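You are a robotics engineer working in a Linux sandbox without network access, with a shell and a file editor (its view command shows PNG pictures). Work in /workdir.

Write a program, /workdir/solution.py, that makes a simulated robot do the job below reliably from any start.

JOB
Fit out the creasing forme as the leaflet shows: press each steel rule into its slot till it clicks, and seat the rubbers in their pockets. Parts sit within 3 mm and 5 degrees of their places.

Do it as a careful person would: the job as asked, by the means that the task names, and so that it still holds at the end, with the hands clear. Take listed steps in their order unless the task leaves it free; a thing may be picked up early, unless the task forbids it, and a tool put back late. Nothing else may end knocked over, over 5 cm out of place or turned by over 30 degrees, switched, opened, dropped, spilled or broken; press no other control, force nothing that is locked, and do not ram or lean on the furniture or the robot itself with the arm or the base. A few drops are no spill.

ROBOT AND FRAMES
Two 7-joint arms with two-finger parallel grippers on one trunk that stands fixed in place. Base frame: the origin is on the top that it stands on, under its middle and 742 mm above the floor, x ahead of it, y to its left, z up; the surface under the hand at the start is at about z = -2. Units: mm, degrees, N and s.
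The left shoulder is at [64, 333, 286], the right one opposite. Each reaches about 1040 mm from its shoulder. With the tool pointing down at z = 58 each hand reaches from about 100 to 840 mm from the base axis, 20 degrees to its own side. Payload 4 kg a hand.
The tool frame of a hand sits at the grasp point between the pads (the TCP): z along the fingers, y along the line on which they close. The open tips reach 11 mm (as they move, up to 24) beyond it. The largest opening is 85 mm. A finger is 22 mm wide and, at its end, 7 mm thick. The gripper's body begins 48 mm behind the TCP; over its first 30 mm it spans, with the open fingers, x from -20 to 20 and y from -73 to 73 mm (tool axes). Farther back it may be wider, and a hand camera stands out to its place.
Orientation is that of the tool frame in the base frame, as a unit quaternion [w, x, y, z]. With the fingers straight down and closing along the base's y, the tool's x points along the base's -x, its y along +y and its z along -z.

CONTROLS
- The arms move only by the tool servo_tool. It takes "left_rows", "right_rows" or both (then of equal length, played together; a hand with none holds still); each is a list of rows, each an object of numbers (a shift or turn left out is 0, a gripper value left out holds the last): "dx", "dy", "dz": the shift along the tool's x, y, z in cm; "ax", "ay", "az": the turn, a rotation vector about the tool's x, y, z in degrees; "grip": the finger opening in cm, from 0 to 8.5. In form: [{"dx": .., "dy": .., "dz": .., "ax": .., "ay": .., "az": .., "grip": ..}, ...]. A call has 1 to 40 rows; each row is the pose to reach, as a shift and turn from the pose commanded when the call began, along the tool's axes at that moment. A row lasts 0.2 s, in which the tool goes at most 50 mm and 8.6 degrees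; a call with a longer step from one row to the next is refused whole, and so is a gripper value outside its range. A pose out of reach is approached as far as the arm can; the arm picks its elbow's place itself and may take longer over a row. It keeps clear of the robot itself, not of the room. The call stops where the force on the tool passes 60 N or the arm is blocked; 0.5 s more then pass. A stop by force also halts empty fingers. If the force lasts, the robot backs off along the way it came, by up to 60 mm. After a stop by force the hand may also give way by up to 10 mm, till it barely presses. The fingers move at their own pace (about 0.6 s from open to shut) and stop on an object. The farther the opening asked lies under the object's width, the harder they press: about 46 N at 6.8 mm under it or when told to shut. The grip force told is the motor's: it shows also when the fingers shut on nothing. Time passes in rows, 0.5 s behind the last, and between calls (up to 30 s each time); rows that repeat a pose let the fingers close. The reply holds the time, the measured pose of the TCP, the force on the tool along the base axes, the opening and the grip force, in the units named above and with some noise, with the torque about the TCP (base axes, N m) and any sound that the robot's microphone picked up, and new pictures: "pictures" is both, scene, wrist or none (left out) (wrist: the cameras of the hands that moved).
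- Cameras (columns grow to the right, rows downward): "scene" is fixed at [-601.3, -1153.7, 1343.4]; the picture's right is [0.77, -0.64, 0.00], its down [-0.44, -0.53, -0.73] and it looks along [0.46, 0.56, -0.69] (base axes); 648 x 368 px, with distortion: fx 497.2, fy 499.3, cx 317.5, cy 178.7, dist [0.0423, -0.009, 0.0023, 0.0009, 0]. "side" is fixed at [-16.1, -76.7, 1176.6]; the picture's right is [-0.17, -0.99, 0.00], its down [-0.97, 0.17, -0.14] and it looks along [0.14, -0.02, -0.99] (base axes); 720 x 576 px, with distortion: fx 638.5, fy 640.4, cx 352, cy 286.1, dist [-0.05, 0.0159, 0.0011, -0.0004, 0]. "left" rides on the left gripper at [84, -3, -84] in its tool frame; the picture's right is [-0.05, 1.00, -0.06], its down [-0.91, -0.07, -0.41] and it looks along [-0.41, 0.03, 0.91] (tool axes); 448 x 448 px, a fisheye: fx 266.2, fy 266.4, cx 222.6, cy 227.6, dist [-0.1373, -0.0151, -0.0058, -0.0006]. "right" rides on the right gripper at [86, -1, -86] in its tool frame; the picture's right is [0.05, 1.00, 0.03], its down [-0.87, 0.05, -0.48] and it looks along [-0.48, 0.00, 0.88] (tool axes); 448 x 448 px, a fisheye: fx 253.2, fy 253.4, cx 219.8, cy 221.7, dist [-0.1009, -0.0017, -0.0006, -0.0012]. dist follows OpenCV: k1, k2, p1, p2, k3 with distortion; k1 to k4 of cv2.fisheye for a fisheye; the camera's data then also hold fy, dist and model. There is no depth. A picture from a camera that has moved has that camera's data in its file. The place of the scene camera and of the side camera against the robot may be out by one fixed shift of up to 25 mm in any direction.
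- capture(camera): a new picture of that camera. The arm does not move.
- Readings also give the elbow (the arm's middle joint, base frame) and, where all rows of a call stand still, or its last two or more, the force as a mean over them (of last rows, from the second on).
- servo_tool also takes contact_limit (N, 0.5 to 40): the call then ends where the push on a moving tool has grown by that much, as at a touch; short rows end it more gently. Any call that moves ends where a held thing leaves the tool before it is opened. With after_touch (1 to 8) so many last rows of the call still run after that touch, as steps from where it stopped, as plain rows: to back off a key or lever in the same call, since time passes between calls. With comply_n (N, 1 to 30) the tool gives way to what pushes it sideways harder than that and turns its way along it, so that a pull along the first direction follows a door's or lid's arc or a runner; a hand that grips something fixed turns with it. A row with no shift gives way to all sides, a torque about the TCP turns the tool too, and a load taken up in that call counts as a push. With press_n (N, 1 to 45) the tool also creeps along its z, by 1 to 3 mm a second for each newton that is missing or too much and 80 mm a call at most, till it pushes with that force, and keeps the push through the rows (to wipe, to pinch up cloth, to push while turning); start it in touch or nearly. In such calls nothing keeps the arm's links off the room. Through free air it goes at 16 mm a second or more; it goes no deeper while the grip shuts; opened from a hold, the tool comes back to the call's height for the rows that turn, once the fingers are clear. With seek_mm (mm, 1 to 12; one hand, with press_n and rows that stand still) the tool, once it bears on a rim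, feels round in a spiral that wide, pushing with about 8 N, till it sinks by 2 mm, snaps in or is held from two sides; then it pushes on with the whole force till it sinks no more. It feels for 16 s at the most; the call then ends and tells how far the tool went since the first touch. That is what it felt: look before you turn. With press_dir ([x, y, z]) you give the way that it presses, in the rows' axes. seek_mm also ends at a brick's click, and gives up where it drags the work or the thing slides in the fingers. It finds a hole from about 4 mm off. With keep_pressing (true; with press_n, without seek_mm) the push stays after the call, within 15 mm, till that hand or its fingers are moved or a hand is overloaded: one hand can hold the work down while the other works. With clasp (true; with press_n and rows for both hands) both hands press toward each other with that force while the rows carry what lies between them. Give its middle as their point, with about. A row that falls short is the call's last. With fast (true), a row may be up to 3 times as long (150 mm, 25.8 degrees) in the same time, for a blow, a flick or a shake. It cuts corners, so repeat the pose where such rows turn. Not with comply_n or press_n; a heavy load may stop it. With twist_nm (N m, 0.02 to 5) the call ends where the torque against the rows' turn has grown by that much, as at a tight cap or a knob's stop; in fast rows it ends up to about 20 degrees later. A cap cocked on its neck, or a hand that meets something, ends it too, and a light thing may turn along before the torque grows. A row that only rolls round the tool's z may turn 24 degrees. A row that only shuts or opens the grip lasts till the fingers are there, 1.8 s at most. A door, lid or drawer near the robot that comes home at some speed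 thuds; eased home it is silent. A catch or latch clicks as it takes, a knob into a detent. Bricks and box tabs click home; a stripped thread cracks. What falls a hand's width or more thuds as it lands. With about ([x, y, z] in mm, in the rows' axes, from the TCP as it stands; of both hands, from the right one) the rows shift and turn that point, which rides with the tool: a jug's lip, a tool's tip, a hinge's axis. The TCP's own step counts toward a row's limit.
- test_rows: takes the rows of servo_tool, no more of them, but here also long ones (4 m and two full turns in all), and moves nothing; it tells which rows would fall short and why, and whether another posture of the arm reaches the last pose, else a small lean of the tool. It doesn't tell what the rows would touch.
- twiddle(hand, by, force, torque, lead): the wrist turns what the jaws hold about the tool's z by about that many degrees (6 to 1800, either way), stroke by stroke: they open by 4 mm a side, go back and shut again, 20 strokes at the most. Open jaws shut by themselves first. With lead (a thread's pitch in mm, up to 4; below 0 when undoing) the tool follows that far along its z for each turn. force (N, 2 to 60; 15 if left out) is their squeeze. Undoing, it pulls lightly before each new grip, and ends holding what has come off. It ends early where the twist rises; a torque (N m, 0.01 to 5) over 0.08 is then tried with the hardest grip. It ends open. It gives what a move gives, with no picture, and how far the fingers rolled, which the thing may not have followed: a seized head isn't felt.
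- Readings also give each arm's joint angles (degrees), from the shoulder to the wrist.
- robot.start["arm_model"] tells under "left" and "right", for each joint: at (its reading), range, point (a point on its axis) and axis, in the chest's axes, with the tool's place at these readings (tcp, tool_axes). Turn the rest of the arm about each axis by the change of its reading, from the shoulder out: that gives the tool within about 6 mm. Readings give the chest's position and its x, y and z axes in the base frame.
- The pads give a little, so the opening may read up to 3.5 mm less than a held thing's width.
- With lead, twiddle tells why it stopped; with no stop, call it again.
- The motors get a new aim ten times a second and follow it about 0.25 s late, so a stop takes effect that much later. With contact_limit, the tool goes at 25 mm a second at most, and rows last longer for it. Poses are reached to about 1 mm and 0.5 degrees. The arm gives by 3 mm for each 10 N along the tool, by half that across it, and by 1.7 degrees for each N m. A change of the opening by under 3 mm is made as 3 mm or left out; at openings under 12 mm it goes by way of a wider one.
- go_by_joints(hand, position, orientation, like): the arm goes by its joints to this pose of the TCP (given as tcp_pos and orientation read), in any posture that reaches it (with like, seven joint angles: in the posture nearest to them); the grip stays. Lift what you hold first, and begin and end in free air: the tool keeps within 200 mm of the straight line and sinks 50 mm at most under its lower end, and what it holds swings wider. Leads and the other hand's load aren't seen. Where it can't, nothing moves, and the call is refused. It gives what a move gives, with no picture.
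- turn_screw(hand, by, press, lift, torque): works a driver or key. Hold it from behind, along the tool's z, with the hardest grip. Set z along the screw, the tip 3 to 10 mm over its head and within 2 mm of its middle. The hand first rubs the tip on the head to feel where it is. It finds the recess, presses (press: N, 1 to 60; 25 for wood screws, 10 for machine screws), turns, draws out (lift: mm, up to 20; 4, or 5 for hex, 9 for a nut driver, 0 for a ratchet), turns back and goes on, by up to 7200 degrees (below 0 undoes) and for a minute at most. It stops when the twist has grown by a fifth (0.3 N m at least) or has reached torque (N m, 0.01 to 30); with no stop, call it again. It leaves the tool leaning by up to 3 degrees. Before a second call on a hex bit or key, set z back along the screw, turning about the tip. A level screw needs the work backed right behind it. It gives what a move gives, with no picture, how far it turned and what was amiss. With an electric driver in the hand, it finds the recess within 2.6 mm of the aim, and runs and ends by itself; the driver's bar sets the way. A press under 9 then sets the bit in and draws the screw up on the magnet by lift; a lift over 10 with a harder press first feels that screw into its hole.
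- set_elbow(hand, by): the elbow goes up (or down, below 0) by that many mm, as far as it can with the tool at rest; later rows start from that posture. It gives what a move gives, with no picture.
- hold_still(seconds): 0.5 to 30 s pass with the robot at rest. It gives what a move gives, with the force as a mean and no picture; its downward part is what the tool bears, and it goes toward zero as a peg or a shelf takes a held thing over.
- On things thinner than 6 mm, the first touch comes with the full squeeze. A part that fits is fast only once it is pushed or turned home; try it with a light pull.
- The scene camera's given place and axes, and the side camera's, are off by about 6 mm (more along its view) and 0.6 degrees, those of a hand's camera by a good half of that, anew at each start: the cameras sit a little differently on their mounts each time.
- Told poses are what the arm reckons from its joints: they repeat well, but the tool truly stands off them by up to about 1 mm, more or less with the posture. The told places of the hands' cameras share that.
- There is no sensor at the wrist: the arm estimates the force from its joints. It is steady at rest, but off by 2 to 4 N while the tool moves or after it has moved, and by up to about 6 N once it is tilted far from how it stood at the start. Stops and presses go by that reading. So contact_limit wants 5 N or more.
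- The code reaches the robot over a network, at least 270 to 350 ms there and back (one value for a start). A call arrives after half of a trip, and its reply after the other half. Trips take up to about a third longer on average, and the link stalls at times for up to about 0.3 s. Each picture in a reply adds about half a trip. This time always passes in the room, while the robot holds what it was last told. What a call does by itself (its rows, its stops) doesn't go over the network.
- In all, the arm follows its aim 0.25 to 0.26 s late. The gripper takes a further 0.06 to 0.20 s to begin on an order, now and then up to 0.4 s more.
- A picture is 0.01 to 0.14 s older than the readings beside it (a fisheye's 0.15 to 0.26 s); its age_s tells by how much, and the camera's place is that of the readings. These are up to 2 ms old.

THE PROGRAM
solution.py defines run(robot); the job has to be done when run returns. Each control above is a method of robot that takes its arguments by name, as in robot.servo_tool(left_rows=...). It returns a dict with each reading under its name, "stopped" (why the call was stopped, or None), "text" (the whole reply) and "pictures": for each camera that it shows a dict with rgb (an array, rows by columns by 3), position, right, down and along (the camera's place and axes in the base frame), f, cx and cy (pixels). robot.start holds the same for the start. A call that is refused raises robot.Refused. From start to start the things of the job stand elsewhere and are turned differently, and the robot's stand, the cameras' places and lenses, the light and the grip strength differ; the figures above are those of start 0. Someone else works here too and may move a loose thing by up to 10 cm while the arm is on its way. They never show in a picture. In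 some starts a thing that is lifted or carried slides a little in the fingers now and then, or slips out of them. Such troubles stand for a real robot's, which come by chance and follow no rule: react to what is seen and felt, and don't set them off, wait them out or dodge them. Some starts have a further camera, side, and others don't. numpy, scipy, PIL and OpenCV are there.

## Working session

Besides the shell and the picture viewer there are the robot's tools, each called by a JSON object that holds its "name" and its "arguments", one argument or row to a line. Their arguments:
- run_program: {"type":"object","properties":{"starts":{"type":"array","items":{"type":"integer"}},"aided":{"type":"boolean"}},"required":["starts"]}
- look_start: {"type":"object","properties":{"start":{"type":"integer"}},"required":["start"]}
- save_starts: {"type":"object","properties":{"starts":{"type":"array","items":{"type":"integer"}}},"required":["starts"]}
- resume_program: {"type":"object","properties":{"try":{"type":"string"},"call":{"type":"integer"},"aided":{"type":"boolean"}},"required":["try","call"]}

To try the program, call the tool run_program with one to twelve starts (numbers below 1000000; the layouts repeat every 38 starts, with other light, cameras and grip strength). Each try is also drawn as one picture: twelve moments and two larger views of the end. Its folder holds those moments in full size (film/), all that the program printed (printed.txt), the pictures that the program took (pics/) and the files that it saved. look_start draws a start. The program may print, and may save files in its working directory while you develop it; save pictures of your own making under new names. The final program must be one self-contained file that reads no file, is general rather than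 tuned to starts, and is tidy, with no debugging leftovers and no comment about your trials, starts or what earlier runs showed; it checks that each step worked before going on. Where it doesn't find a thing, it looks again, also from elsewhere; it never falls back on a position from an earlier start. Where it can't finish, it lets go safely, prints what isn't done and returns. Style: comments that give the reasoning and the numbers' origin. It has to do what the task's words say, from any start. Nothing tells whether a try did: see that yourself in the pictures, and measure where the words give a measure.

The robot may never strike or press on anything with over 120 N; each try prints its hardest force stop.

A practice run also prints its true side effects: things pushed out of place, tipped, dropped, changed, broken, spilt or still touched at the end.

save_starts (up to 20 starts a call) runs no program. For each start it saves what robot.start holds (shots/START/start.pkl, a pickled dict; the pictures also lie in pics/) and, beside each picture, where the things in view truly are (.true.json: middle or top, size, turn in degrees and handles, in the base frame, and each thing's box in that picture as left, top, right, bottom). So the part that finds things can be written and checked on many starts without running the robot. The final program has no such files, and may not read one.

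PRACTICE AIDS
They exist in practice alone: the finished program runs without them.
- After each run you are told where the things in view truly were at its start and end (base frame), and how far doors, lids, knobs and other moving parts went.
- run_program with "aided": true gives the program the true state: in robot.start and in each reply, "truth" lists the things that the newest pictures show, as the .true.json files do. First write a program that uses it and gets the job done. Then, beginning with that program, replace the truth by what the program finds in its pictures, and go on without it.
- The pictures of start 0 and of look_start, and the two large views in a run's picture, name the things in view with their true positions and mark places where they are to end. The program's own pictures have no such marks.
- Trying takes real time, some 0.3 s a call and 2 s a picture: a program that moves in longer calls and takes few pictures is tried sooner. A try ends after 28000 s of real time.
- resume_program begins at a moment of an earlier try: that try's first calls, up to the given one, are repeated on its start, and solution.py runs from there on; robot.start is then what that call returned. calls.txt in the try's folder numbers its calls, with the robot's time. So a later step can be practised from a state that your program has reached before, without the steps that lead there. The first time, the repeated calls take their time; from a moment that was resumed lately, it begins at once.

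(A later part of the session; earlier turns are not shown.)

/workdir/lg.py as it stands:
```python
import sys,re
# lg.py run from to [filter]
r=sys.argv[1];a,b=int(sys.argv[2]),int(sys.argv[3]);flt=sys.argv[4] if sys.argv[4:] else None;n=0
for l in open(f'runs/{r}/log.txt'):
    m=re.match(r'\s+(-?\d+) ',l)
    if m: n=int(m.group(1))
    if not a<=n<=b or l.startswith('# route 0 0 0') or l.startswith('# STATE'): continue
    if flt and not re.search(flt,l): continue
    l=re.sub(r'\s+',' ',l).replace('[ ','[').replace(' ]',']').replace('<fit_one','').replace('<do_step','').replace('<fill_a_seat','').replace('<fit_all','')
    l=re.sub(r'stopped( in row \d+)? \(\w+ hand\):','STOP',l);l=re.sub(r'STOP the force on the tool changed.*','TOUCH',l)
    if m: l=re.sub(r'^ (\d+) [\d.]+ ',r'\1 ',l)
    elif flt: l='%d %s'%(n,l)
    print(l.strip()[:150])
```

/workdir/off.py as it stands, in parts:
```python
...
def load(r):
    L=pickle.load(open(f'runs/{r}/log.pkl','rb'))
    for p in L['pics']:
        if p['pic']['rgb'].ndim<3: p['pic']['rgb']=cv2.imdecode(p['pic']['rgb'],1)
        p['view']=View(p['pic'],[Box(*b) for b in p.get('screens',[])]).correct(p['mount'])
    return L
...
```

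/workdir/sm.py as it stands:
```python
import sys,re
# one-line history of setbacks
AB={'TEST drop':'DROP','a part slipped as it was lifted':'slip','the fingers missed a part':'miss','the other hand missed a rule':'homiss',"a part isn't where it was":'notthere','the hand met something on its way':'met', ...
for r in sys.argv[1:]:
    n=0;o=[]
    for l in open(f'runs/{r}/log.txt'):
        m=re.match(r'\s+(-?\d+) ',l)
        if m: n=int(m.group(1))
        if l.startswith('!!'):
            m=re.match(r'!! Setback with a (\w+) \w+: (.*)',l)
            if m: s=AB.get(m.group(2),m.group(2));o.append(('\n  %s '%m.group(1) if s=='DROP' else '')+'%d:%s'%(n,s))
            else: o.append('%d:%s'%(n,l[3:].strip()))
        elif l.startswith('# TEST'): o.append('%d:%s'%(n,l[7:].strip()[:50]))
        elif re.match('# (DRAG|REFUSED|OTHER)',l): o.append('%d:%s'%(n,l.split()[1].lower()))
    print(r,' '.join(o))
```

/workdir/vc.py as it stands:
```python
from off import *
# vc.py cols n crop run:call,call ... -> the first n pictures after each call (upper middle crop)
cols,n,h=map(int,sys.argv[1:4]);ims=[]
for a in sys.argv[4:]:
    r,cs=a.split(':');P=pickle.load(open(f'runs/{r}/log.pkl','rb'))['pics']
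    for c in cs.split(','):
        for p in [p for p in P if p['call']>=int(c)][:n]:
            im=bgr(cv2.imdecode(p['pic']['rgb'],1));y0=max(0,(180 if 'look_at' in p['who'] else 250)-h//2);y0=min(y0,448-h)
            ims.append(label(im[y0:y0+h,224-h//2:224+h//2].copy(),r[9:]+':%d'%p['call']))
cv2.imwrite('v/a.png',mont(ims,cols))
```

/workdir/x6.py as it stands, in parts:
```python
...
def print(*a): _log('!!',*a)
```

{"name": "run_program", "arguments": {
  "starts": [1,2,4,5,7,10,15,17],
  "aided": true
}}

```text
start 1: the program ran to its end; ended at 1091 s after 467 calls; force stops 0; side effects: none; picture: runs/029_start1/film.png
truly, at the start (base frame, mm): ejection rubber middle [197.0, -157.0, 0.0], turned -13.0 degrees; ejection rubber middle [629.0, 252.0, 0.0], turned 160.0 degrees; ejection rubber middle [523.0, 289.0, 0.0], turned 54.0 degrees; ejection rubber middle [198.0, 228.0, 0.0], turned -123.0 degrees; ejection rubber middle [348.0, 431.0, 0.0], turned -170.0 degrees; ejection rubber middle [146.0, -60.0, 0.0], turned 145.0 degrees; long creasing rule middle [338.0, 373.0, 10.0], turned 84.0 degrees; long creasing rule middle [334.0, 341.0, 10.0], turned 84.0 degrees; long creasing rule middle [331.0, 309.0, 10.0], turned 84.0 degrees; long creasing rule middle [328.0, 277.0, 10.0], turned 84.0 degrees; medium creasing rule middle [306.0, -152.0, 10.0], turned 74.0 degrees; medium creasing rule middle [339.0, -161.0, 10.0], turned 74.0 degrees; medium creasing rule middle [372.0, -171.0, 10.0], turned 74.0 degrees; medium creasing rule middle [405.0, -180.0, 10.0], turned 74.0 degrees; short creasing rule middle [283.0, -231.0, 10.0], turned 74.0 degrees; short creasing rule middle [316.0, -240.0, 10.0], turned 74.0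 degrees
truly, at the end (base frame, mm): ejection rubber middle [350.0, -33.0, 14.0], turned 85.0 degrees; ejection rubber middle [356.0, 24.0, 14.0], turned 85.0 degrees; ejection rubber middle [365.0, 139.0, 14.0], turned -95.0 degrees; ejection rubber middle [360.0, 81.0, 14.0], turned -95.0 degrees; ejection rubber middle [436.0, 132.0, 14.0], turned 85.0 degrees; ejection rubber middle [285.0, 31.0, 14.0], turned 85.0 degrees; long creasing rule middle [352.0, -10.0, 9.0], turned -95.0 degrees; long creasing rule middle [368.0, 173.0, 9.0], turned 85.0 degrees; long creasing rule middle [362.0, 104.0, 9.0], turned 85.0 degrees; long creasing rule middle [358.0, 59.0, 9.0], turned 85.0 degrees; medium creasing rule middle [262.0, 32.0, 9.0], turned 85.0 degrees; medium creasing rule middle [308.0, 28.0, 9.0], turned 85.0 degrees; medium creasing rule middle [412.0, 134.0, 9.0], turned 85.0 degrees; medium creasing rule middle [458.0, 131.0, 9.0], turned 85.0 degrees; short creasing rule middle [313.0, 85.0, 9.0], turned 85.0 degrees; short creasing rule middle [408.0, 77.0, 9.0], turned 85.0 degrees
All rules are clicked in and all rubbers seated.

start 2: the program ran to its end; ended at 624 s after 253 calls; force stops 0; side effects: none; picture: runs/029_start2/film.png
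truly, at the start (base frame, mm): ejection rubber middle [42.0, -183.0, 7.0], turned -18.0 degrees; ejection rubber middle [169.0, -57.0, 7.0], turned 84.0 degrees; ejection rubber middle [338.0, 207.0, 7.0], turned 103.0 degrees; ejection rubber middle [940.0, -147.0, 7.0], turned -20.0 degrees; ejection rubber middle [347.0, 61.0, 7.0], turned 65.0 degrees; ejection rubber middle [696.0, -120.0, 7.0], turned -80.0 degrees; long creasing rule middle [751.0, -224.0, 17.0], turned -160.0 degrees; long creasing rule middle [781.0, -213.0, 17.0], turned -160.0 degrees; long creasing rule middle [812.0, -202.0, 17.0], turned -160.0 degrees; long creasing rule middle [842.0, -191.0, 17.0], turned -160.0 degrees; medium creasing rule middle [160.0, -201.0, 17.0], turned 128.0 degrees; medium creasing rule middle [187.0, -180.0, 17.0], turned 128.0 degrees; medium creasing rule middle [214.0, -158.0, 17.0], turned 128.0 degrees; medium creasing rule middle [241.0, -137.0, 17.0], turned 128.0 degrees; short creasing rule middle [211.0, -265.0, 17.0], turned 128.0 degrees; short creasing rule middle [238.0, -244.0, 17.0], turned 128.0 degrees
truly, at the end (base frame, mm): ejection rubber middle [42.0, -183.0, 7.0], turned -18.0 degrees; ejection rubber middle [169.0, -57.0, 7.0], turned 84.0 degrees; ejection rubber middle [338.0, 207.0, 7.0], turned 103.0 degrees; ejection rubber middle [940.0, -147.0, 7.0], turned -20.0 degrees; ejection rubber middle [347.0, 61.0, 7.0], turned 65.0 degrees; ejection rubber middle [696.0, -120.0, 8.0], turned -80.0 degrees; long creasing rule middle [686.0, -126.0, 35.0], turned -169.0 degrees; long creasing rule middle [718.0, -120.0, 30.0], turned -169.0 degrees; long creasing rule middle [512.0, -54.0, 17.0], turned 174.0 degrees;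 long creasing rule middle [580.0, -61.0, 17.0], turned 174.0 degrees; medium creasing rule middle [160.0, -201.0, 17.0], turned 128.0 degrees; medium creasing rule middle [187.0, -180.0, 17.0], turned 128.0 degrees; medium creasing rule middle [214.0, -158.0, 17.0], turned 128.0 degrees; medium creasing rule middle [241.0, -137.0, 17.0], turned 128.0 degrees; short creasing rule middle [211.0, -265.0, 17.0], turned 128.0 degrees; short creasing rule middle [238.0, -244.0, 17.0], turned 128.0 degrees
Setback with a long rule: a part isn't where it was
Setback with a long rule: the hand met something on its way
Setback with a long rule: no hand can take a rule from its rack
Setback with a long rule: no hand can take a rule from its rack
Setback with a long rule: no hand can take a rule from its rack
Setback with a long rule: no hand can take a rule from its rack
Setback with a long rule: no hand can take a rule from its rack
Setback with a long rule: no hand can take a rule from its rack
Setback with a long rule: no hand can take a rule from its rack
Setback with a long rule: no hand can take a rule from its rack
Setback with a long rule: no hand can take a rule from its rack
Setback with a long rule: no hand can take a rule from its rack
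Setback with a long rule: no hand can take a rule from its rack
Setback with a long rule: no hand can take a rule from its rack
Setback with a long rule: no hand can take a rule from its rack
Stopped: too many setbacks with a long rule.
Not done: 2 x long rule, 4 x medium rule, 4 x short rule, 4 x red rubber, 2 x green rubber

start 4: the program ran to its end; ended at 1333 s after 542 calls; force stops 0; side effects: none; picture: runs/029_start4/film.png
truly, at the start (base frame, mm): ejection rubber middle [574.0, 433.0, 7.0], turned 124.0 degrees; ejection rubber middle [168.0, 226.0, 7.0], turned -85.0 degrees; ejection rubber middle [503.0, 157.0, 7.0], turned 157.0 degrees; ejection rubber middle [542.0, 365.0, 7.0], turned 47.0 degrees; ejection rubber middle [192.0, 125.0, 7.0], turned 8.0 degrees; ejection rubber middle [158.0, -232.0, 7.0], turned -91.0 degrees; long creasing rule middle [370.0, 425.0, 18.0], turned 71.0 degrees; long creasing rule middle [359.0, 391.0, 18.0], turned 71.0 degrees; long creasing rule middle [347.0, 358.0, 18.0], turned 71.0 degrees; long creasing rule middle [336.0, 325.0, 18.0], turned 71.0 degrees; medium creasing rule middle [307.0, -126.0, 18.0], turned 86.0 degrees; medium creasing rule middle [344.0, -128.0, 18.0], turned 86.0 degrees; medium creasing rule middle [381.0, -131.0, 18.0], turned 86.0 degrees; medium creasing rule middle [418.0, -133.0, 18.0], turned 86.0 degrees; short creasing rule middle [301.0, -214.0, 18.0], turned 86.0 degrees; short creasing rule middle [338.0, -217.0, 18.0], turned 86.0 degrees
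truly, at the end (base frame, mm): ejection rubber middle [351.0, 50.0, 22.0], turned 85.0 degrees; ejection rubber middle [355.0, 112.0, 22.0], turned -94.0 degrees; ejection rubber middle [360.0, 173.0, 22.0], turned -94.0 degrees; ejection rubber middle [345.0, -12.0, 22.0], turned -94.0 degrees; ejection rubber middle [436.0, 168.0, 22.0], turned -94.0 degrees; ejection rubber middle [274.0, 55.0, 22.0], turned -95.0 degrees; long creasing rule middle [353.0, 87.0, 17.0], turned -94.0 degrees; long creasing rule middle [357.0, 136.0, 17.0], turned 86.0 degrees; long creasing rule middle [347.0, 13.0, 17.0], turned -94.0 degrees; long creasing rule middle [362.0, 211.0, 17.0], turned 86.0 degrees; medium creasing rule middle [411.0, 170.0, 17.0], turned 86.0 degrees; medium creasing rule middle [460.0, 166.0, 17.0], turned 86.0 degrees; medium creasing rule middle [249.0, 58.0, 17.0], turned 86.0 degrees; medium creasing rule middle [299.0, 54.0, 17.0], turned 86.0 degrees; short creasing rule middle [303.0, 116.0, 17.0], turned 86.0 degrees; short creasing rule middle [294.0, -8.0, 17.0], turned 86.0 degrees
Setback with a long rule: the arm was stopped on its way
Setback with a medium rule: a part slipped as it was lifted
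Setback with a green rubber: the fingers missed a part
All rules are clicked in and all rubbers seated.

start 5: the program ran to its end; ended at 1494 s after 625 calls; force stops 0; side effects: none; picture: runs/029_start5/film.png
truly, at the start (base frame, mm): ejection rubber middle [190.0, 313.0, 1.0], turned -24.0 degrees; ejection rubber middle [629.0, 201.0, 1.0], turned 9.0 degrees; ejection rubber middle [431.0, 216.0, 1.0], turned 29.0 degrees; ejection rubber middle [243.0, 445.0, 1.0], turned -127.0 degrees; ejection rubber middle [182.0, -97.0, 1.0], turned 33.0 degrees; ejection rubber middle [539.0, -351.0, 1.0], turned -144.0 degrees; long creasing rule middle [300.0, 310.0, 11.0], turned 84.0 degrees; long creasing rule middle [297.0, 278.0, 11.0], turned 84.0 degrees; long creasing rule middle [293.0, 246.0, 11.0], turned 84.0 degrees; long creasing rule middle [289.0, 213.0, 11.0], turned 84.0 degrees; medium creasing rule middle [253.0, -301.0, 11.0], turned 80.0 degrees; medium creasing rule middle [287.0, -306.0, 11.0], turned 80.0 degrees; medium creasing rule middle [320.0, -312.0, 11.0], turned 80.0 degrees; medium creasing rule middle [354.0, -318.0, 11.0], turned 80.0 degrees; short creasing rule middle [239.0, -381.0, 11.0], turned 80.0 degrees; short creasing rule middle [273.0, -387.0, 11.0], turned 80.0 degrees
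truly, at the end (base frame, mm): ejection rubber middle [351.0, 69.0, 15.0], turned -91.0 degrees; ejection rubber middle [349.0, -102.0, 15.0], turned -91.0 degrees; ejection rubber middle [349.0, -45.0, 15.0], turned 91.0 degrees; ejection rubber middle [351.0, 11.0, 15.0], turned -91.0 degrees; ejection rubber middle [280.0, -44.0, 15.0], turned 89.0 degrees; ejection rubber middle [421.0, 67.0, 15.0], turned 89.0 degrees; long creasing rule middle [351.0, 103.0, 10.0], turned 89.0 degrees; long creasing rule middle [350.0, 34.0, 10.0], turned -91.0 degrees; long creasing rule middle [350.0, -11.0, 10.0], turned 89.0 degrees; long creasing rule middle [349.0, -79.0, 10.0], turned 89.0 degrees; medium creasing rule middle [257.0, -44.0, 10.0], turned 89.0 degrees; medium creasing rule middle [444.0, 68.0, 10.0], turned 90.0 degrees; medium creasing rule middle [302.0, -45.0, 10.0], turned 89.0 degrees; medium creasing rule middle [398.0, 68.0, 10.0], turned 89.0 degrees; short creasing rule middle [398.0, 11.0, 10.0], turned 89.0 degrees; short creasing rule middle [302.0, -102.0, 10.0], turned 89.0 degrees
Setback with a long rule: the arm was stopped on its way
Setback with a long rule: the arm was stopped on its way
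Setback with a short rule: a part slipped as it was lifted
Setback with a short rule: a part slipped as it was lifted
Setback with a green rubber: a part slipped as it was lifted
All rules are clicked in and all rubbers seated.

start 7: the program ran to its end; ended at 1133 s after 447 calls; force stops 0; side effects: none; picture: runs/029_start7/film.png
truly, at the start (base frame, mm): ejection rubber middle [467.0, 36.0, 1.0], turned 7.0 degrees; ejection rubber middle [65.0, 159.0, 1.0], turned -162.0 degrees; ejection rubber middle [358.0, -322.0, 1.0], turned 52.0 degrees; ejection rubber middle [243.0, -543.0, 1.0], turned 118.0 degrees; ejection rubber middle [333.0, 364.0, 1.0], turned 62.0 degrees; ejection rubber middle [427.0, 109.0, 1.0], turned -20.0 degrees; long creasing rule middle [294.0, 234.0, 12.0], turned 108.0 degrees; long creasing rule middle [305.0, 201.0, 12.0], turned 108.0 degrees; long creasing rule middle [316.0, 167.0, 12.0], turned 108.0 degrees; long creasing rule middle [327.0, 134.0, 12.0], turned 108.0 degrees; medium creasing rule middle [150.0, -331.0, 12.0], turned 80.0 degrees; medium creasing rule middle [186.0, -337.0, 12.0], turned 80.0 degrees; medium creasing rule middle [223.0, -344.0, 12.0], turned 80.0 degrees; medium creasing rule middle [259.0, -350.0, 12.0], turned 80.0 degrees; short creasing rule middle [134.0, -418.0, 12.0], turned 80.0 degrees; short creasing rule middle [171.0, -425.0, 12.0], turned 80.0 degrees
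truly, at the end (base frame, mm): ejection rubber middle [316.0, -1.0, 16.0], turned 86.0 degrees; ejection rubber middle [311.0, -62.0, 16.0], turned 84.0 degrees; ejection rubber middle [300.0, -186.0, 16.0], turned 85.0 degrees; ejection rubber middle [306.0, -124.0, 16.0], turned 86.0 degrees; ejection rubber middle [393.0, -8.0, 16.0], turned -95.0 degrees; ejection rubber middle [230.0, -116.0, 16.0], turned 85.0 degrees; long creasing rule middle [320.0, 36.0, 12.0], turned 85.0 degrees; long creasing rule middle [313.0, -38.0, 12.0], turned 85.0 degrees; long creasing rule middle [309.0, -87.0, 12.0], turned 85.0 degrees; long creasing rule middle [302.0, -161.0, 12.0], turned 85.0 degrees; medium creasing rule middle [254.0, -119.0, 12.0], turned 85.0 degrees; medium creasing rule middle [417.0, -10.0, 12.0], turned 85.0 degrees; medium creasing rule middle [368.0, -5.0, 12.0], turned 85.0 degrees; medium creasing rule middle [205.0, -115.0, 12.0], turned 85.0 degrees; short creasing rule middle [362.0, -67.0, 12.0], turned 85.0 degrees; short creasing rule middle [351.0, -190.0, 12.0], turned 85.0 degrees
All rules are clicked in and all rubbers seated.

start 10: the program ran to its end; ended at 1122 s after 475 calls; force stops 0; side effects: none; picture: runs/029_start10/film.png
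truly, at the start (base frame, mm): ejection rubber middle [480.0, 303.0, 8.0], turned 81.0 degrees; ejection rubber middle [340.0, 261.0, 8.0], turned -116.0 degrees; ejection rubber middle [475.0, -45.0, 8.0], turned -177.0 degrees; ejection rubber middle [197.0, 174.0, 8.0], turned 174.0 degrees; ejection rubber middle [184.0, -110.0, 8.0], turned 114.0 degrees; ejection rubber middle [455.0, 376.0, 8.0], turned -152.0 degrees; long creasing rule middle [343.0, -292.0, 19.0], turned -82.0 degrees; long creasing rule middle [338.0, -257.0, 19.0], turned -82.0 degrees; long creasing rule middle [333.0, -222.0, 19.0], turned -82.0 degrees; long creasing rule middle [327.0, -186.0, 19.0], turned -82.0 degrees; medium creasing rule middle [281.0, 352.0, 19.0], turned -93.0 degrees; medium creasing rule middle [243.0, 354.0, 19.0], turned -93.0 degrees; medium creasing rule middle [206.0, 356.0, 19.0], turned -93.0 degrees; medium creasing rule middle [168.0, 358.0, 19.0], turned -93.0 degrees; short creasing rule middle [285.0, 442.0, 19.0], turned -93.0 degrees; short creasing rule middle [248.0, 444.0, 19.0], turned -93.0 degrees
truly, at the end (base frame, mm): ejection rubber middle [335.0, 24.0, 24.0], turned 86.0 degrees; ejection rubber middle [344.0, 148.0, 24.0], turned -94.0 degrees; ejection rubber middle [331.0, -39.0, 24.0], turned -94.0 degrees; ejection rubber middle [340.0, 86.0, 24.0], turned 86.0 degrees; ejection rubber middle [259.0, 29.0, 24.0], turned 86.0 degrees; ejection rubber middle [421.0, 144.0, 24.0], turned 86.0 degrees; long creasing rule middle [333.0, -14.0, 19.0], turned -94.0 degrees; long creasing rule middle [338.0, 61.0, 19.0], turned -94.0 degrees; long creasing rule middle [341.0, 111.0, 19.0], turned -94.0 degrees; long creasing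 rule middle [346.0, 186.0, 19.0], turned -94.0 degrees; medium creasing rule middle [395.0, 145.0, 19.0], turned -94.0 degrees; medium creasing rule middle [233.0, 30.0, 19.0], turned -94.0 degrees; medium creasing rule middle [283.0, 27.0, 19.0], turned -94.0 degrees; medium creasing rule middle [445.0, 142.0, 19.0], turned -94.0 degrees; short creasing rule middle [287.0, 90.0, 19.0], turned -94.0 degrees; short creasing rule middle [391.0, 83.0, 19.0], turned -93.0 degrees
Setback with a medium rule: a part isn't where it was
All rules are clicked in and all rubbers seated.

start 15: the program ran to its end; ended at 1054 s after 447 calls; force stops 0; side effects: none; picture: runs/029_start15/film.png
truly, at the start (base frame, mm): ejection rubber middle [325.0, -349.0, 3.0], turned -17.0 degrees; ejection rubber middle [486.0, 246.0, 3.0], turned 168.0 degrees; ejection rubber middle [364.0, 268.0, 3.0], turned 58.0 degrees; ejection rubber middle [183.0, 111.0, 3.0], turned -46.0 degrees; ejection rubber middle [362.0, -231.0, 3.0], turned 73.0 degrees; ejection rubber middle [329.0, 450.0, 3.0], turned 111.0 degrees; long creasing rule middle [173.0, -177.0, 13.0], turned 86.0 degrees; long creasing rule middle [171.0, -209.0, 13.0], turned 86.0 degrees; long creasing rule middle [169.0, -241.0, 13.0], turned 86.0 degrees; long creasing rule middle [167.0, -273.0, 13.0], turned 86.0 degrees; medium creasing rule middle [183.0, 329.0, 13.0], turned 85.0 degrees; medium creasing rule middle [217.0, 327.0, 13.0], turned 85.0 degrees; medium creasing rule middle [251.0, 324.0, 13.0], turned 85.0 degrees; medium creasing rule middle [285.0, 321.0, 13.0], turned 85.0 degrees; short creasing rule middle [176.0, 248.0, 13.0], turned 85.0 degrees; short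 creasing rule middle [211.0, 245.0, 13.0], turned 85.0 degrees
truly, at the end (base frame, mm): ejection rubber middle [323.0, -73.0, 17.0], turned 83.0 degrees; ejection rubber middle [337.0, 40.0, 17.0], turned 84.0 degrees; ejection rubber middle [344.0, 97.0, 17.0], turned 83.0 degrees; ejection rubber middle [330.0, -16.0, 17.0], turned -97.0 degrees; ejection rubber middle [260.0, -8.0, 17.0], turned 83.0 degrees; ejection rubber middle [414.0, 89.0, 17.0], turned 83.0 degrees; long creasing rule middle [348.0, 131.0, 12.0], turned 83.0 degrees; long creasing rule middle [340.0, 63.0, 12.0], turned 83.0 degrees; long creasing rule middle [334.0, 18.0, 12.0], turned 83.0 degrees; long creasing rule middle [326.0, -50.0, 12.0], turned 83.0 degrees; medium creasing rule middle [436.0, 86.0, 12.0], turned 83.0 degrees; medium creasing rule middle [238.0, -5.0, 12.0], turned 83.0 degrees; medium creasing rule middle [283.0, -11.0, 12.0], turned 83.0 degrees; medium creasing rule middle [391.0, 91.0, 12.0], turned 83.0 degrees; short creasing rule middle [384.0, 35.0, 12.0], turned 83.0 degrees; short creasing rule middle [276.0, -67.0, 12.0], turned 83.0 degrees
All rules are clicked in and all rubbers seated.

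start 17: the program ran to its end; ended at 1085 s after 450 calls; force stops 0; side effects: none; picture: runs/029_start17/film.png
truly, at the start (base frame, mm): ejection rubber middle [251.0, 385.0, 2.0], turned -46.0 degrees; ejection rubber middle [232.0, 187.0, 2.0], turned -86.0 degrees; ejection rubber middle [463.0, -170.0, 2.0], turned -16.0 degrees; ejection rubber middle [403.0, -415.0, 2.0], turned 75.0 degrees; ejection rubber middle [453.0, -232.0, 2.0], turned -128.0 degrees; ejection rubber middle [136.0, 14.0, 2.0], turned -126.0 degrees; long creasing rule middle [358.0, 310.0, 12.0], turned 91.0 degrees; long creasing rule middle [359.0, 277.0, 12.0], turned 91.0 degrees; long creasing rule middle [359.0, 243.0, 12.0], turned 91.0 degrees; long creasing rule middle [359.0, 210.0, 12.0], turned 91.0 degrees; medium creasing rule middle [178.0, -298.0, 12.0], turned 72.0 degrees; medium creasing rule middle [211.0, -309.0, 12.0], turned 72.0 degrees; medium creasing rule middle [245.0, -319.0, 12.0], turned 72.0 degrees; medium creasing rule middle [278.0, -330.0, 12.0], turned 72.0 degrees; short creasing rule middle [152.0, -378.0, 12.0], turned 72.0 degrees; short creasing rule middle [185.0, -389.0, 12.0], turned 72.0 degrees
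truly, at the end (base frame, mm): ejection rubber middle [319.0, 26.0, 17.0], turned -93.0 degrees; ejection rubber middle [317.0, -32.0, 17.0], turned -93.0 degrees; ejection rubber middle [313.0, -90.0, 17.0], turned 87.0 degrees; ejection rubber middle [311.0, -150.0, 17.0], turned 87.0 degrees; ejection rubber middle [391.0, 23.0, 17.0], turned -92.0 degrees; ejection rubber middle [241.0, -87.0, 17.0], turned -92.0 degrees; long creasing rule middle [321.0, 62.0, 12.0], turned 87.0 degrees; long creasing rule middle [317.0, -9.0, 12.0], turned 87.0 degrees; long creasing rule middle [315.0, -55.0, 12.0], turned 87.0 degrees; long creasing rule middle [312.0, -126.0, 12.0], turned 87.0 degrees; medium creasing rule middle [415.0, 22.0, 12.0], turned 87.0 degrees; medium creasing rule middle [218.0, -86.0, 12.0], turned 87.0 degrees; medium creasing rule middle [368.0, 24.0, 12.0], turned 87.0 degrees; medium creasing rule middle [265.0, -88.0, 12.0], turned 87.0 degrees; short creasing rule middle [360.0, -152.0, 12.0], turned 88.0 degrees; short creasing rule middle [365.0, -34.0, 12.0], turned 87.0 degrees
All rules are clicked in and all rubbers seated.
```

```bash
cd /workdir && python3 sm.py 029_start2 | cut -c1-200; python3 lg.py 029_start2 55 130 '#|!!|STOP|TOUCH' | grep -v route | cut -c1-140 | head -30; python3 vc.py 4 2 300 029_start2:72,80,104,112
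```

```text
029_start2 82:notthere 159:met 239:no hand can take a rule from its rack 240:no hand can take a rule from its rack 241:no hand can take a rule from its rack 242:no hand can take a rule from its rack 2
55 # SEAT (0, -72, 0) [-0.2 0.11 0.]
57 # SHORT long 1.82350890123994 1.82350890123994 [0.12 -0.19 -1.83]
62 # PLAN long right [811.55 -201.61 16.85] [0. 0. 1.] 0 0 0 [0. -3.77 27.13] 13.911420445888105
65 # SEEN [1.06 2.4 0.] -0.48812288018488914 0.98 0.3520137655892295
72 # SEAT (0, 0, 0) [0.14 -0.14 0.]
74 # SHORT long 1.8151646610715062 1.8151646610715062 [-0.64 0.02 -1.82]
79 # PLAN long right [782. -210.11 16.85] [0. 0. 1.] 0 0 10 [-3.51 -1.25 28.93] 13.911420445888105
82 # SEEN [0. 0. 0.] 0.0 0.0 0
82 !! Setback with a long rule: a part isn't where it was
```

View /workdir/v/a.png

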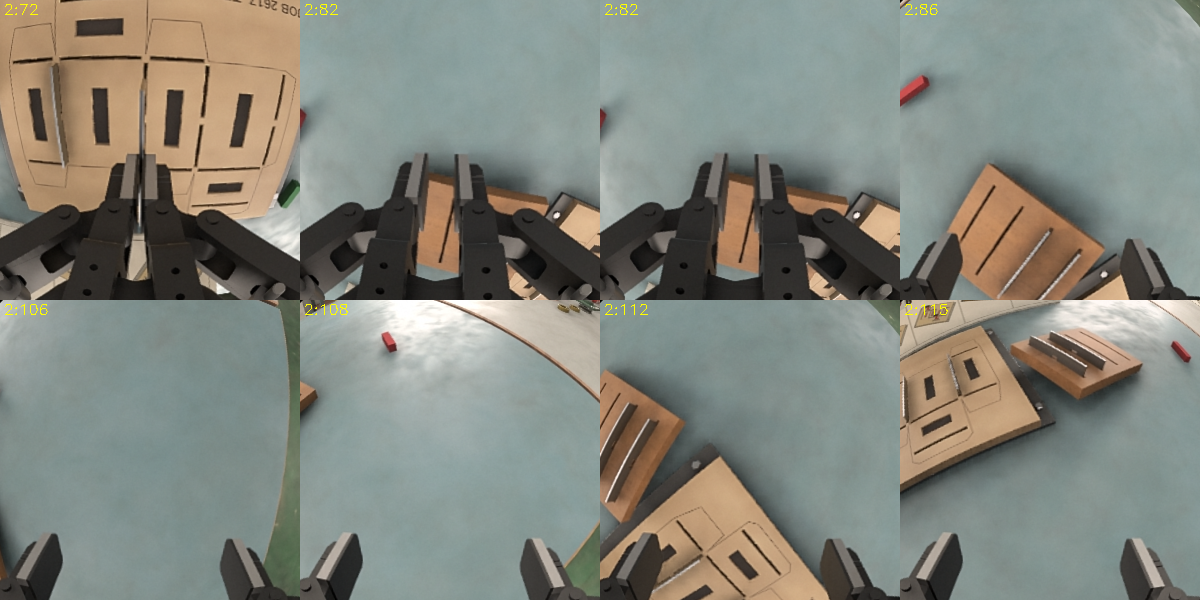

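```bash
cd /workdir && grep -c "rule: a part isn't where" runs/0{1[5-9],2*}_*/log.txt | grep -v ":0"; ls -d runs/0{1[5-9],2*}_* | wc -l; python3 - <<'E'
from off import *
for r in ['029_start2','029_start10','029_start4']:
    P=pickle.load(open(f'runs/{r}/log.pkl','rb'))['pics']
    if r=='029_start2':
        for p in P:
            if p['call'] in(65,72,86,115): print(p['call'],[(t['name'][:6],np.round(t['centre']).tolist(),round(t['yaw']),t['tilt']) for t in p['truth'] if t['centre'][0]>600])
E
python3 lg.py 029_start2 130 240 '#|!!|STOP|TOUCH' | grep -v route | cut -c1-140 | head -30;python3 lg.py 029_start10 100 200 'PLAN|!!|SEEN' | head -12; python3 vc.py 4 1 448 029_start2:93,100,140,150
```

```text
runs/018_start10/log.txt:1
runs/018_start2/log.txt:1
runs/018_start7/log.txt:1
runs/026_start14/log.txt:2
runs/029_start10/log.txt:1
runs/029_start2/log.txt:1
40
65 [('ejecti', [940.0, -147.0, 7.0], -20, 0), ('ejecti', [696.0, -120.0, 7.0], -80, 0), ('long c', [752.0, -222.0, 17.0], -161, 0), ('long c', [782.0, -212.0, 17.0], -161, 0), ('long c', [813.0, -201.0, 17.0], -161, 0)]
72 [('ejecti', [940.0, -147.0, 7.0], -20, 0), ('ejecti', [696.0, -121.0, 8.0], -80, 9), ('long c', [685.0, -126.0, 35.0], -169, 11), ('long c', [717.0, -121.0, 30.0], -169, 11)]
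86 [('ejecti', [940.0, -147.0, 7.0], -20, 0), ('ejecti', [696.0, -121.0, 8.0], -80, 9), ('long c', [685.0, -126.0, 35.0], -169, 11), ('long c', [717.0, -121.0, 30.0], -169, 11)]
115 [('ejecti', [940.0, -147.0, 7.0], -20, 0), ('ejecti', [696.0, -121.0, 8.0], -80, 9), ('long c', [685.0, -126.0, 35.0], -169, 11), ('long c', [717.0, -121.0, 30.0], -169, 11)]
151 # PLAN long right [714.47 -118.93 16.85] [0. 0. 1.] 0 180 0 [0. 0. 27.42] 13.911420445888105
157 # SEEN [1.9 -2.67 0.] 0.34532120388826115 0.5818181818181818 0.15696574905856336
159 !! Setback with a long rule: the hand met something on its way
239 !! Setback with a long rule: no hand can take a rule from its rack
240 !! Setback with a long rule: no hand can take a rule from its rack
100 # PLAN long left [328.3 -186.5 20.23] [0. 0. 1.] 0 0 0 [0. 0. 27.46] 14.08934701233134
103 # SEEN [-0.1 0.05 0.] 0.017863730531189503 0.8833333333333333 0.26991512787309796
116 # PLAN medium left [167.91 356.7 20.19] [0. 0. 1.] 0 0 45 [-9.26 0. 28.18] 14.085801174242222
120 # SEEN [1.31 2.12 0.] 0.12676193502871058 0.48611111111111116 -0.001167669473139121
120 !! Setback with a medium rule: a part isn't where it was
148 # PLAN medium left [168.85 358.26 20.19] [0. 0. 1.] 0 0 45 [-9.26 0. 28.18] 14.085801174242222
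151 # SEEN [0.48 0.15 0.] 0.043639979055470235 0.4794520547945206 0.0006568928205347437
165 # PLAN medium left [281.34 352.46 20.19] [0. 0. 1.] 0 0 20 [-5.66 0. 29.77] 14.085801174242222
168 # SEEN [0.03 -0.25 0.] 0.08148881608207148 0.7380952380952381 0.24948181289968274
181 # PLAN medium right [206.43 356.04 20.19] [0. 0. 1.] 0 180 0 [0. 0. 27.46] 14.085801174242222
188 # SEEN [-1.09 -0.25 0.] -0.07291337218342164 1.0 0.4178126299034326
```

View /workdir/v/a.png

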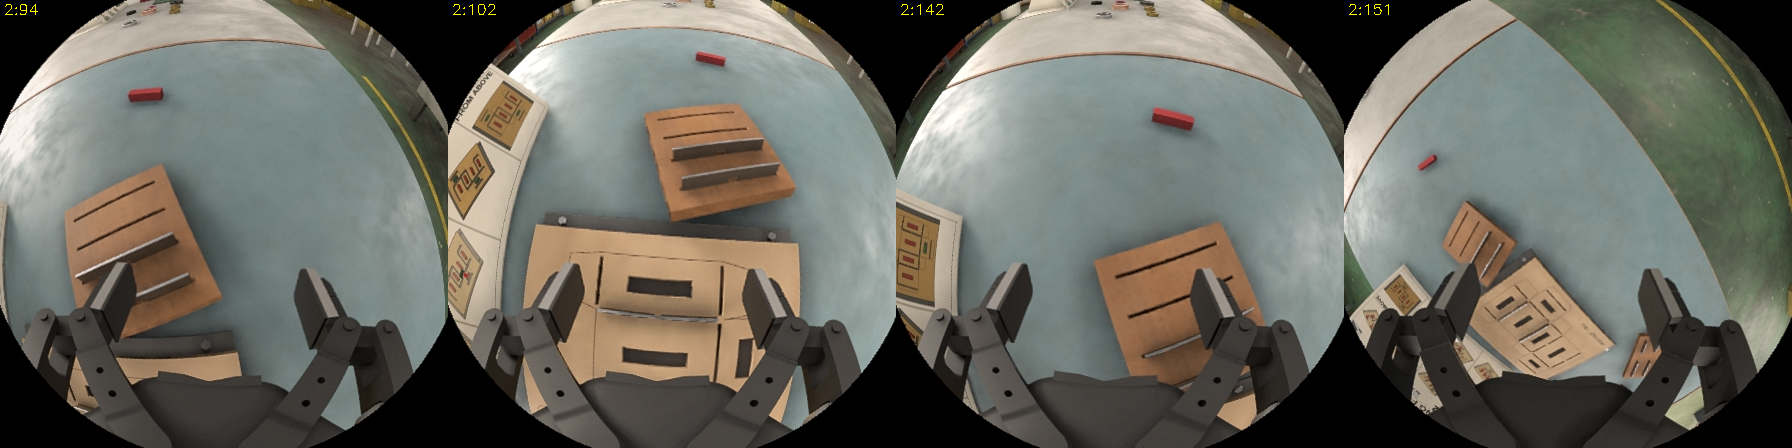

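```bash
cd /workdir && python3 lg.py 029_start2 45 73 | cut -c1-140; grep -B8 "rule: a part isn't where" runs/018_start2/log.txt runs/018_start7/log.txt runs/026_start14/log.txt | grep "PLAN\|SEEN" | cut -c1-150
```

```text
45 r grip<take [558.8 25.7 105.3] y-179.9 t0 g 14.1 0 F [0 -1 -3]
46 r go_by_joints<leg<travel [838.4 -190.5 105.2] y-71.9 t16 g 14.1 0 F [-1 0 0]
47 picture 14 take
# SEEN [-2.73 0.8 0.] -0.3311273790518925 1.0 0.4592935643237208
48 r move<settle<take [832.2 -190.3 60.2] y-72.4 t16 g 14.1 0 F [0 0 -1]
49 r move<settle<take [835.4 -189.1 45.8] y-72.4 t16 g 14.1 0 F [1 -2 -1]
50 r grip<take [835.4 -189.2 45.7] y-72.3 t16 g 2.7 18 F [1 -2 -1]
51 r move<take [836. -189.8 60.2] y-72.4 t16 g 1.9 17 F [1 0 -3]
52 r move<take [835.6 -188.9 105.8] y-72.4 t16 g 1.9 17 F [-1 -1 -1]
# route 0 0.06 0 [20 20]
53 r go_by_joints<leg<travel [576.7 -61.4 134.1] y-95.9 t10 g 1.9 18 F [0 -3 -2]
54 r go_by_joints<leg<travel [580.6 -57.4 104.7] y-96.2 t10 g 1.9 18 F [-1 -1 -1]
55 picture 15 put HELD long [-1.35 0.23 28.9] yaw 0 tilt 2
# SEAT (0, -72, 0) [-0.2 0.11 0.]
56 r move<settle<put [580.6 -57.2 62.5] y-96.2 t10 g 1.9 18 F [-1 -1 -1]
57 r move<touch<put [581. -56.9 47.] y-96.2 t10 g 1.9 17 F [0 -1 0] TOUCH
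# SHORT long 1.82350890123994 1.82350890123994 [0.12 -0.19 -1.83]
58 r bear<press_home<put [581.1 -57.2 46.] y-96.2 t10 g 1.9 17 F [-2 -3 8] snap
59 r press<ease<press_home [581. -57.2 46.] y-96.2 t10 g 1.9 17 F [0 -2 3]
60 r bear<press_home<put [581. -57.2 46.] y-96.2 t10 g 1.9 17 F [0 -1 3]
61 r grip<release<put [580.9 -57.2 45.9] y-96.2 t10 g 14.1 0 F [1 -1 -1]
62 r move<release<put [580.2 -57.6 104.4] y-96.2 t10 g 14.1 0 F [-1 0 -1]
# PLAN long right [811.55 -201.61 16.85] [0. 0. 1.] 0 0 0 [0. -3.77 27.13] 13.911420445888105
63 r grip<take [580.4 -57.8 103.6] y-96.2 t10 g 14.1 0 F [-1 0 0]
64 r go_by_joints<leg<travel [808.1 -202.9 104.6] y-70.0 t9 g 14.1 0 F [0 1 0]
65 picture 16 take
# SEEN [1.06 2.4 0.] -0.48812288018488914 0.98 0.3520137655892295
66 r move<settle<take [806.8 -201.5 59.1] y-70.5 t9 g 14.1 0 F [0 0 0]
67 r move<settle<take [808.9 -200.3 44.8] y-70.5 t9 g 14.1 0 F [0 0 -1]
68 r grip<take [808.8 -200.4 44.9] y-70.5 t9 g 2.3 18 F [1 0 0]
69 r move<take [808.9 -200.6 58.8] y-70.5 t9 g 1.9 17 F [-1 0 -3]
70 r move<take [809.1 -200.4 104.4] y-70.5 t9 g 1.9 17 F [1 1 -3]
71 r go_by_joints<leg<travel [512. -53.2 104.1] y-95.7 t0 g 1.9 17 F [-1 0 -1]
72 picture 17 put HELD long [1.83 -0.14 28.1] yaw -0 tilt 1
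# SEAT (0, 0, 0) [0.14 -0.14 0.]
73 r move<settle<put [512.6 -53.4 61.5] y-95.7 t0 g 1.9 17 F [0 0 -1]
runs/018_start2/log.txt-# PLAN long right [ 783.24 -211.37   16.93] [0. 0. 1.] 0 0 0 [ 0.    1.26 27.39] 13.908297299832721
runs/018_start2/log.txt-# SEEN [0. 0. 0.] 0.0 0.0 0
runs/018_start7/log.txt-# PLAN short right [ 272.05 -456.81   -6.41] [0. 1. 0.] 270 90 0 [-0.  23.4  5. ] 51.1533646686286
runs/026_start14/log.txt-# PLAN medium right [ 151.24 -376.53   18.29] [0. 0. 1.] 0 0 45 [-9.26  0.   28.17] 14.021476823772101
runs/026_start14/log.txt-# SEEN [ 2.07 -0.71  0.  ] 0.09805615445112892 0.462962962962963 -0.0017025194094108986
runs/026_start14/log.txt-# PLAN medium right [ 156.33 -360.31   18.26] [0. 0. 1.] 0 0 45 [-9.26  0.   28.17] 14.018486538956257
runs/026_start14/log.txt-# SEEN [0. 0. 0.] 0.0 0.0 0
```

```bash
cd /workdir && cat > solution.py <<'E'
def run(robot):
    r=robot.capture(camera='right')
    print([(t['name'][:6],[round(v) for v in t['centre']],round(t['yaw']),t['tilt']) for t in r['truth'] if t['centre'][0]>600],r['right_tcp_pos'] if 'right_tcp_pos' in r else '')
    print(robot.hold_still(seconds=1)['right_ft_force'])
E
```

```text
(no output)
```

{"name": "resume_program", "arguments": {
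  "try": "029_start2",
  "call": 70,
  "aided": true
}}

```text
start 2: the program ran to its end; ended at 208 s after 2 calls; force stops 0; side effects: kf long2 is still touched; picture: runs/030_start2/film.png
truly, at the start (base frame, mm): ejection rubber middle [42.0, -183.0, 7.0], turned -18.0 degrees; ejection rubber middle [169.0, -57.0, 7.0], turned 84.0 degrees; ejection rubber middle [338.0, 207.0, 7.0], turned 103.0 degrees; ejection rubber middle [940.0, -147.0, 7.0], turned -20.0 degrees; ejection rubber middle [347.0, 61.0, 7.0], turned 65.0 degrees; ejection rubber middle [696.0, -120.0, 7.0], turned -80.0 degrees; long creasing rule middle [751.0, -224.0, 17.0], turned -160.0 degrees; long creasing rule middle [781.0, -213.0, 17.0], turned -160.0 degrees; long creasing rule middle [812.0, -202.0, 17.0], turned -160.0 degrees; long creasing rule middle [842.0, -191.0, 17.0], turned -160.0 degrees; medium creasing rule middle [160.0, -201.0, 17.0], turned 128.0 degrees; medium creasing rule middle [187.0, -180.0, 17.0], turned 128.0 degrees; medium creasing rule middle [214.0, -158.0, 17.0], turned 128.0 degrees; medium creasing rule middle [241.0, -137.0, 17.0], turned 128.0 degrees; short creasing rule middle [211.0, -265.0, 17.0], turned 128.0 degrees; short creasing rule middle [238.0, -244.0, 17.0], turned 128.0 degrees
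truly, at the end (base frame, mm): ejection rubber middle [42.0, -183.0, 7.0], turned -18.0 degrees; ejection rubber middle [169.0, -57.0, 7.0], turned 84.0 degrees; ejection rubber middle [338.0, 207.0, 7.0], turned 103.0 degrees; ejection rubber middle [940.0, -147.0, 7.0], turned -20.0 degrees; ejection rubber middle [347.0, 61.0, 7.0], turned 65.0 degrees; ejection rubber middle [696.0, -120.0, 7.0], turned -80.0 degrees; long creasing rule middle [755.0, -220.0, 45.0], turned -159.0 degrees; long creasing rule middle [785.0, -208.0, 47.0], turned -159.0 degrees; long creasing rule middle [813.0, -201.0, 76.0], turned -160.0 degrees; long creasing rule middle [580.0, -61.0, 17.0], turned 174.0 degrees; medium creasing rule middle [160.0, -201.0, 17.0], turned 128.0 degrees; medium creasing rule middle [187.0, -180.0, 17.0], turned 128.0 degrees; medium creasing rule middle [214.0, -158.0, 17.0], turned 128.0 degrees; medium creasing rule middle [241.0, -137.0, 17.0], turned 128.0 degrees; short creasing rule middle [211.0, -265.0, 17.0], turned 128.0 degrees; short creasing rule middle [238.0, -244.0, 17.0], turned 128.0 degrees
[('ejecti', [940, -147, 7], -20, 0), ('ejecti', [696, -120, 7], -80, 0), ('long c', [755, -220, 45], -158, 33), ('long c', [785, -208, 48], -158, 33), ('long c', [813, -201, 77], -160, 7)] 
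[0.5, 0.6, -3.1]
```

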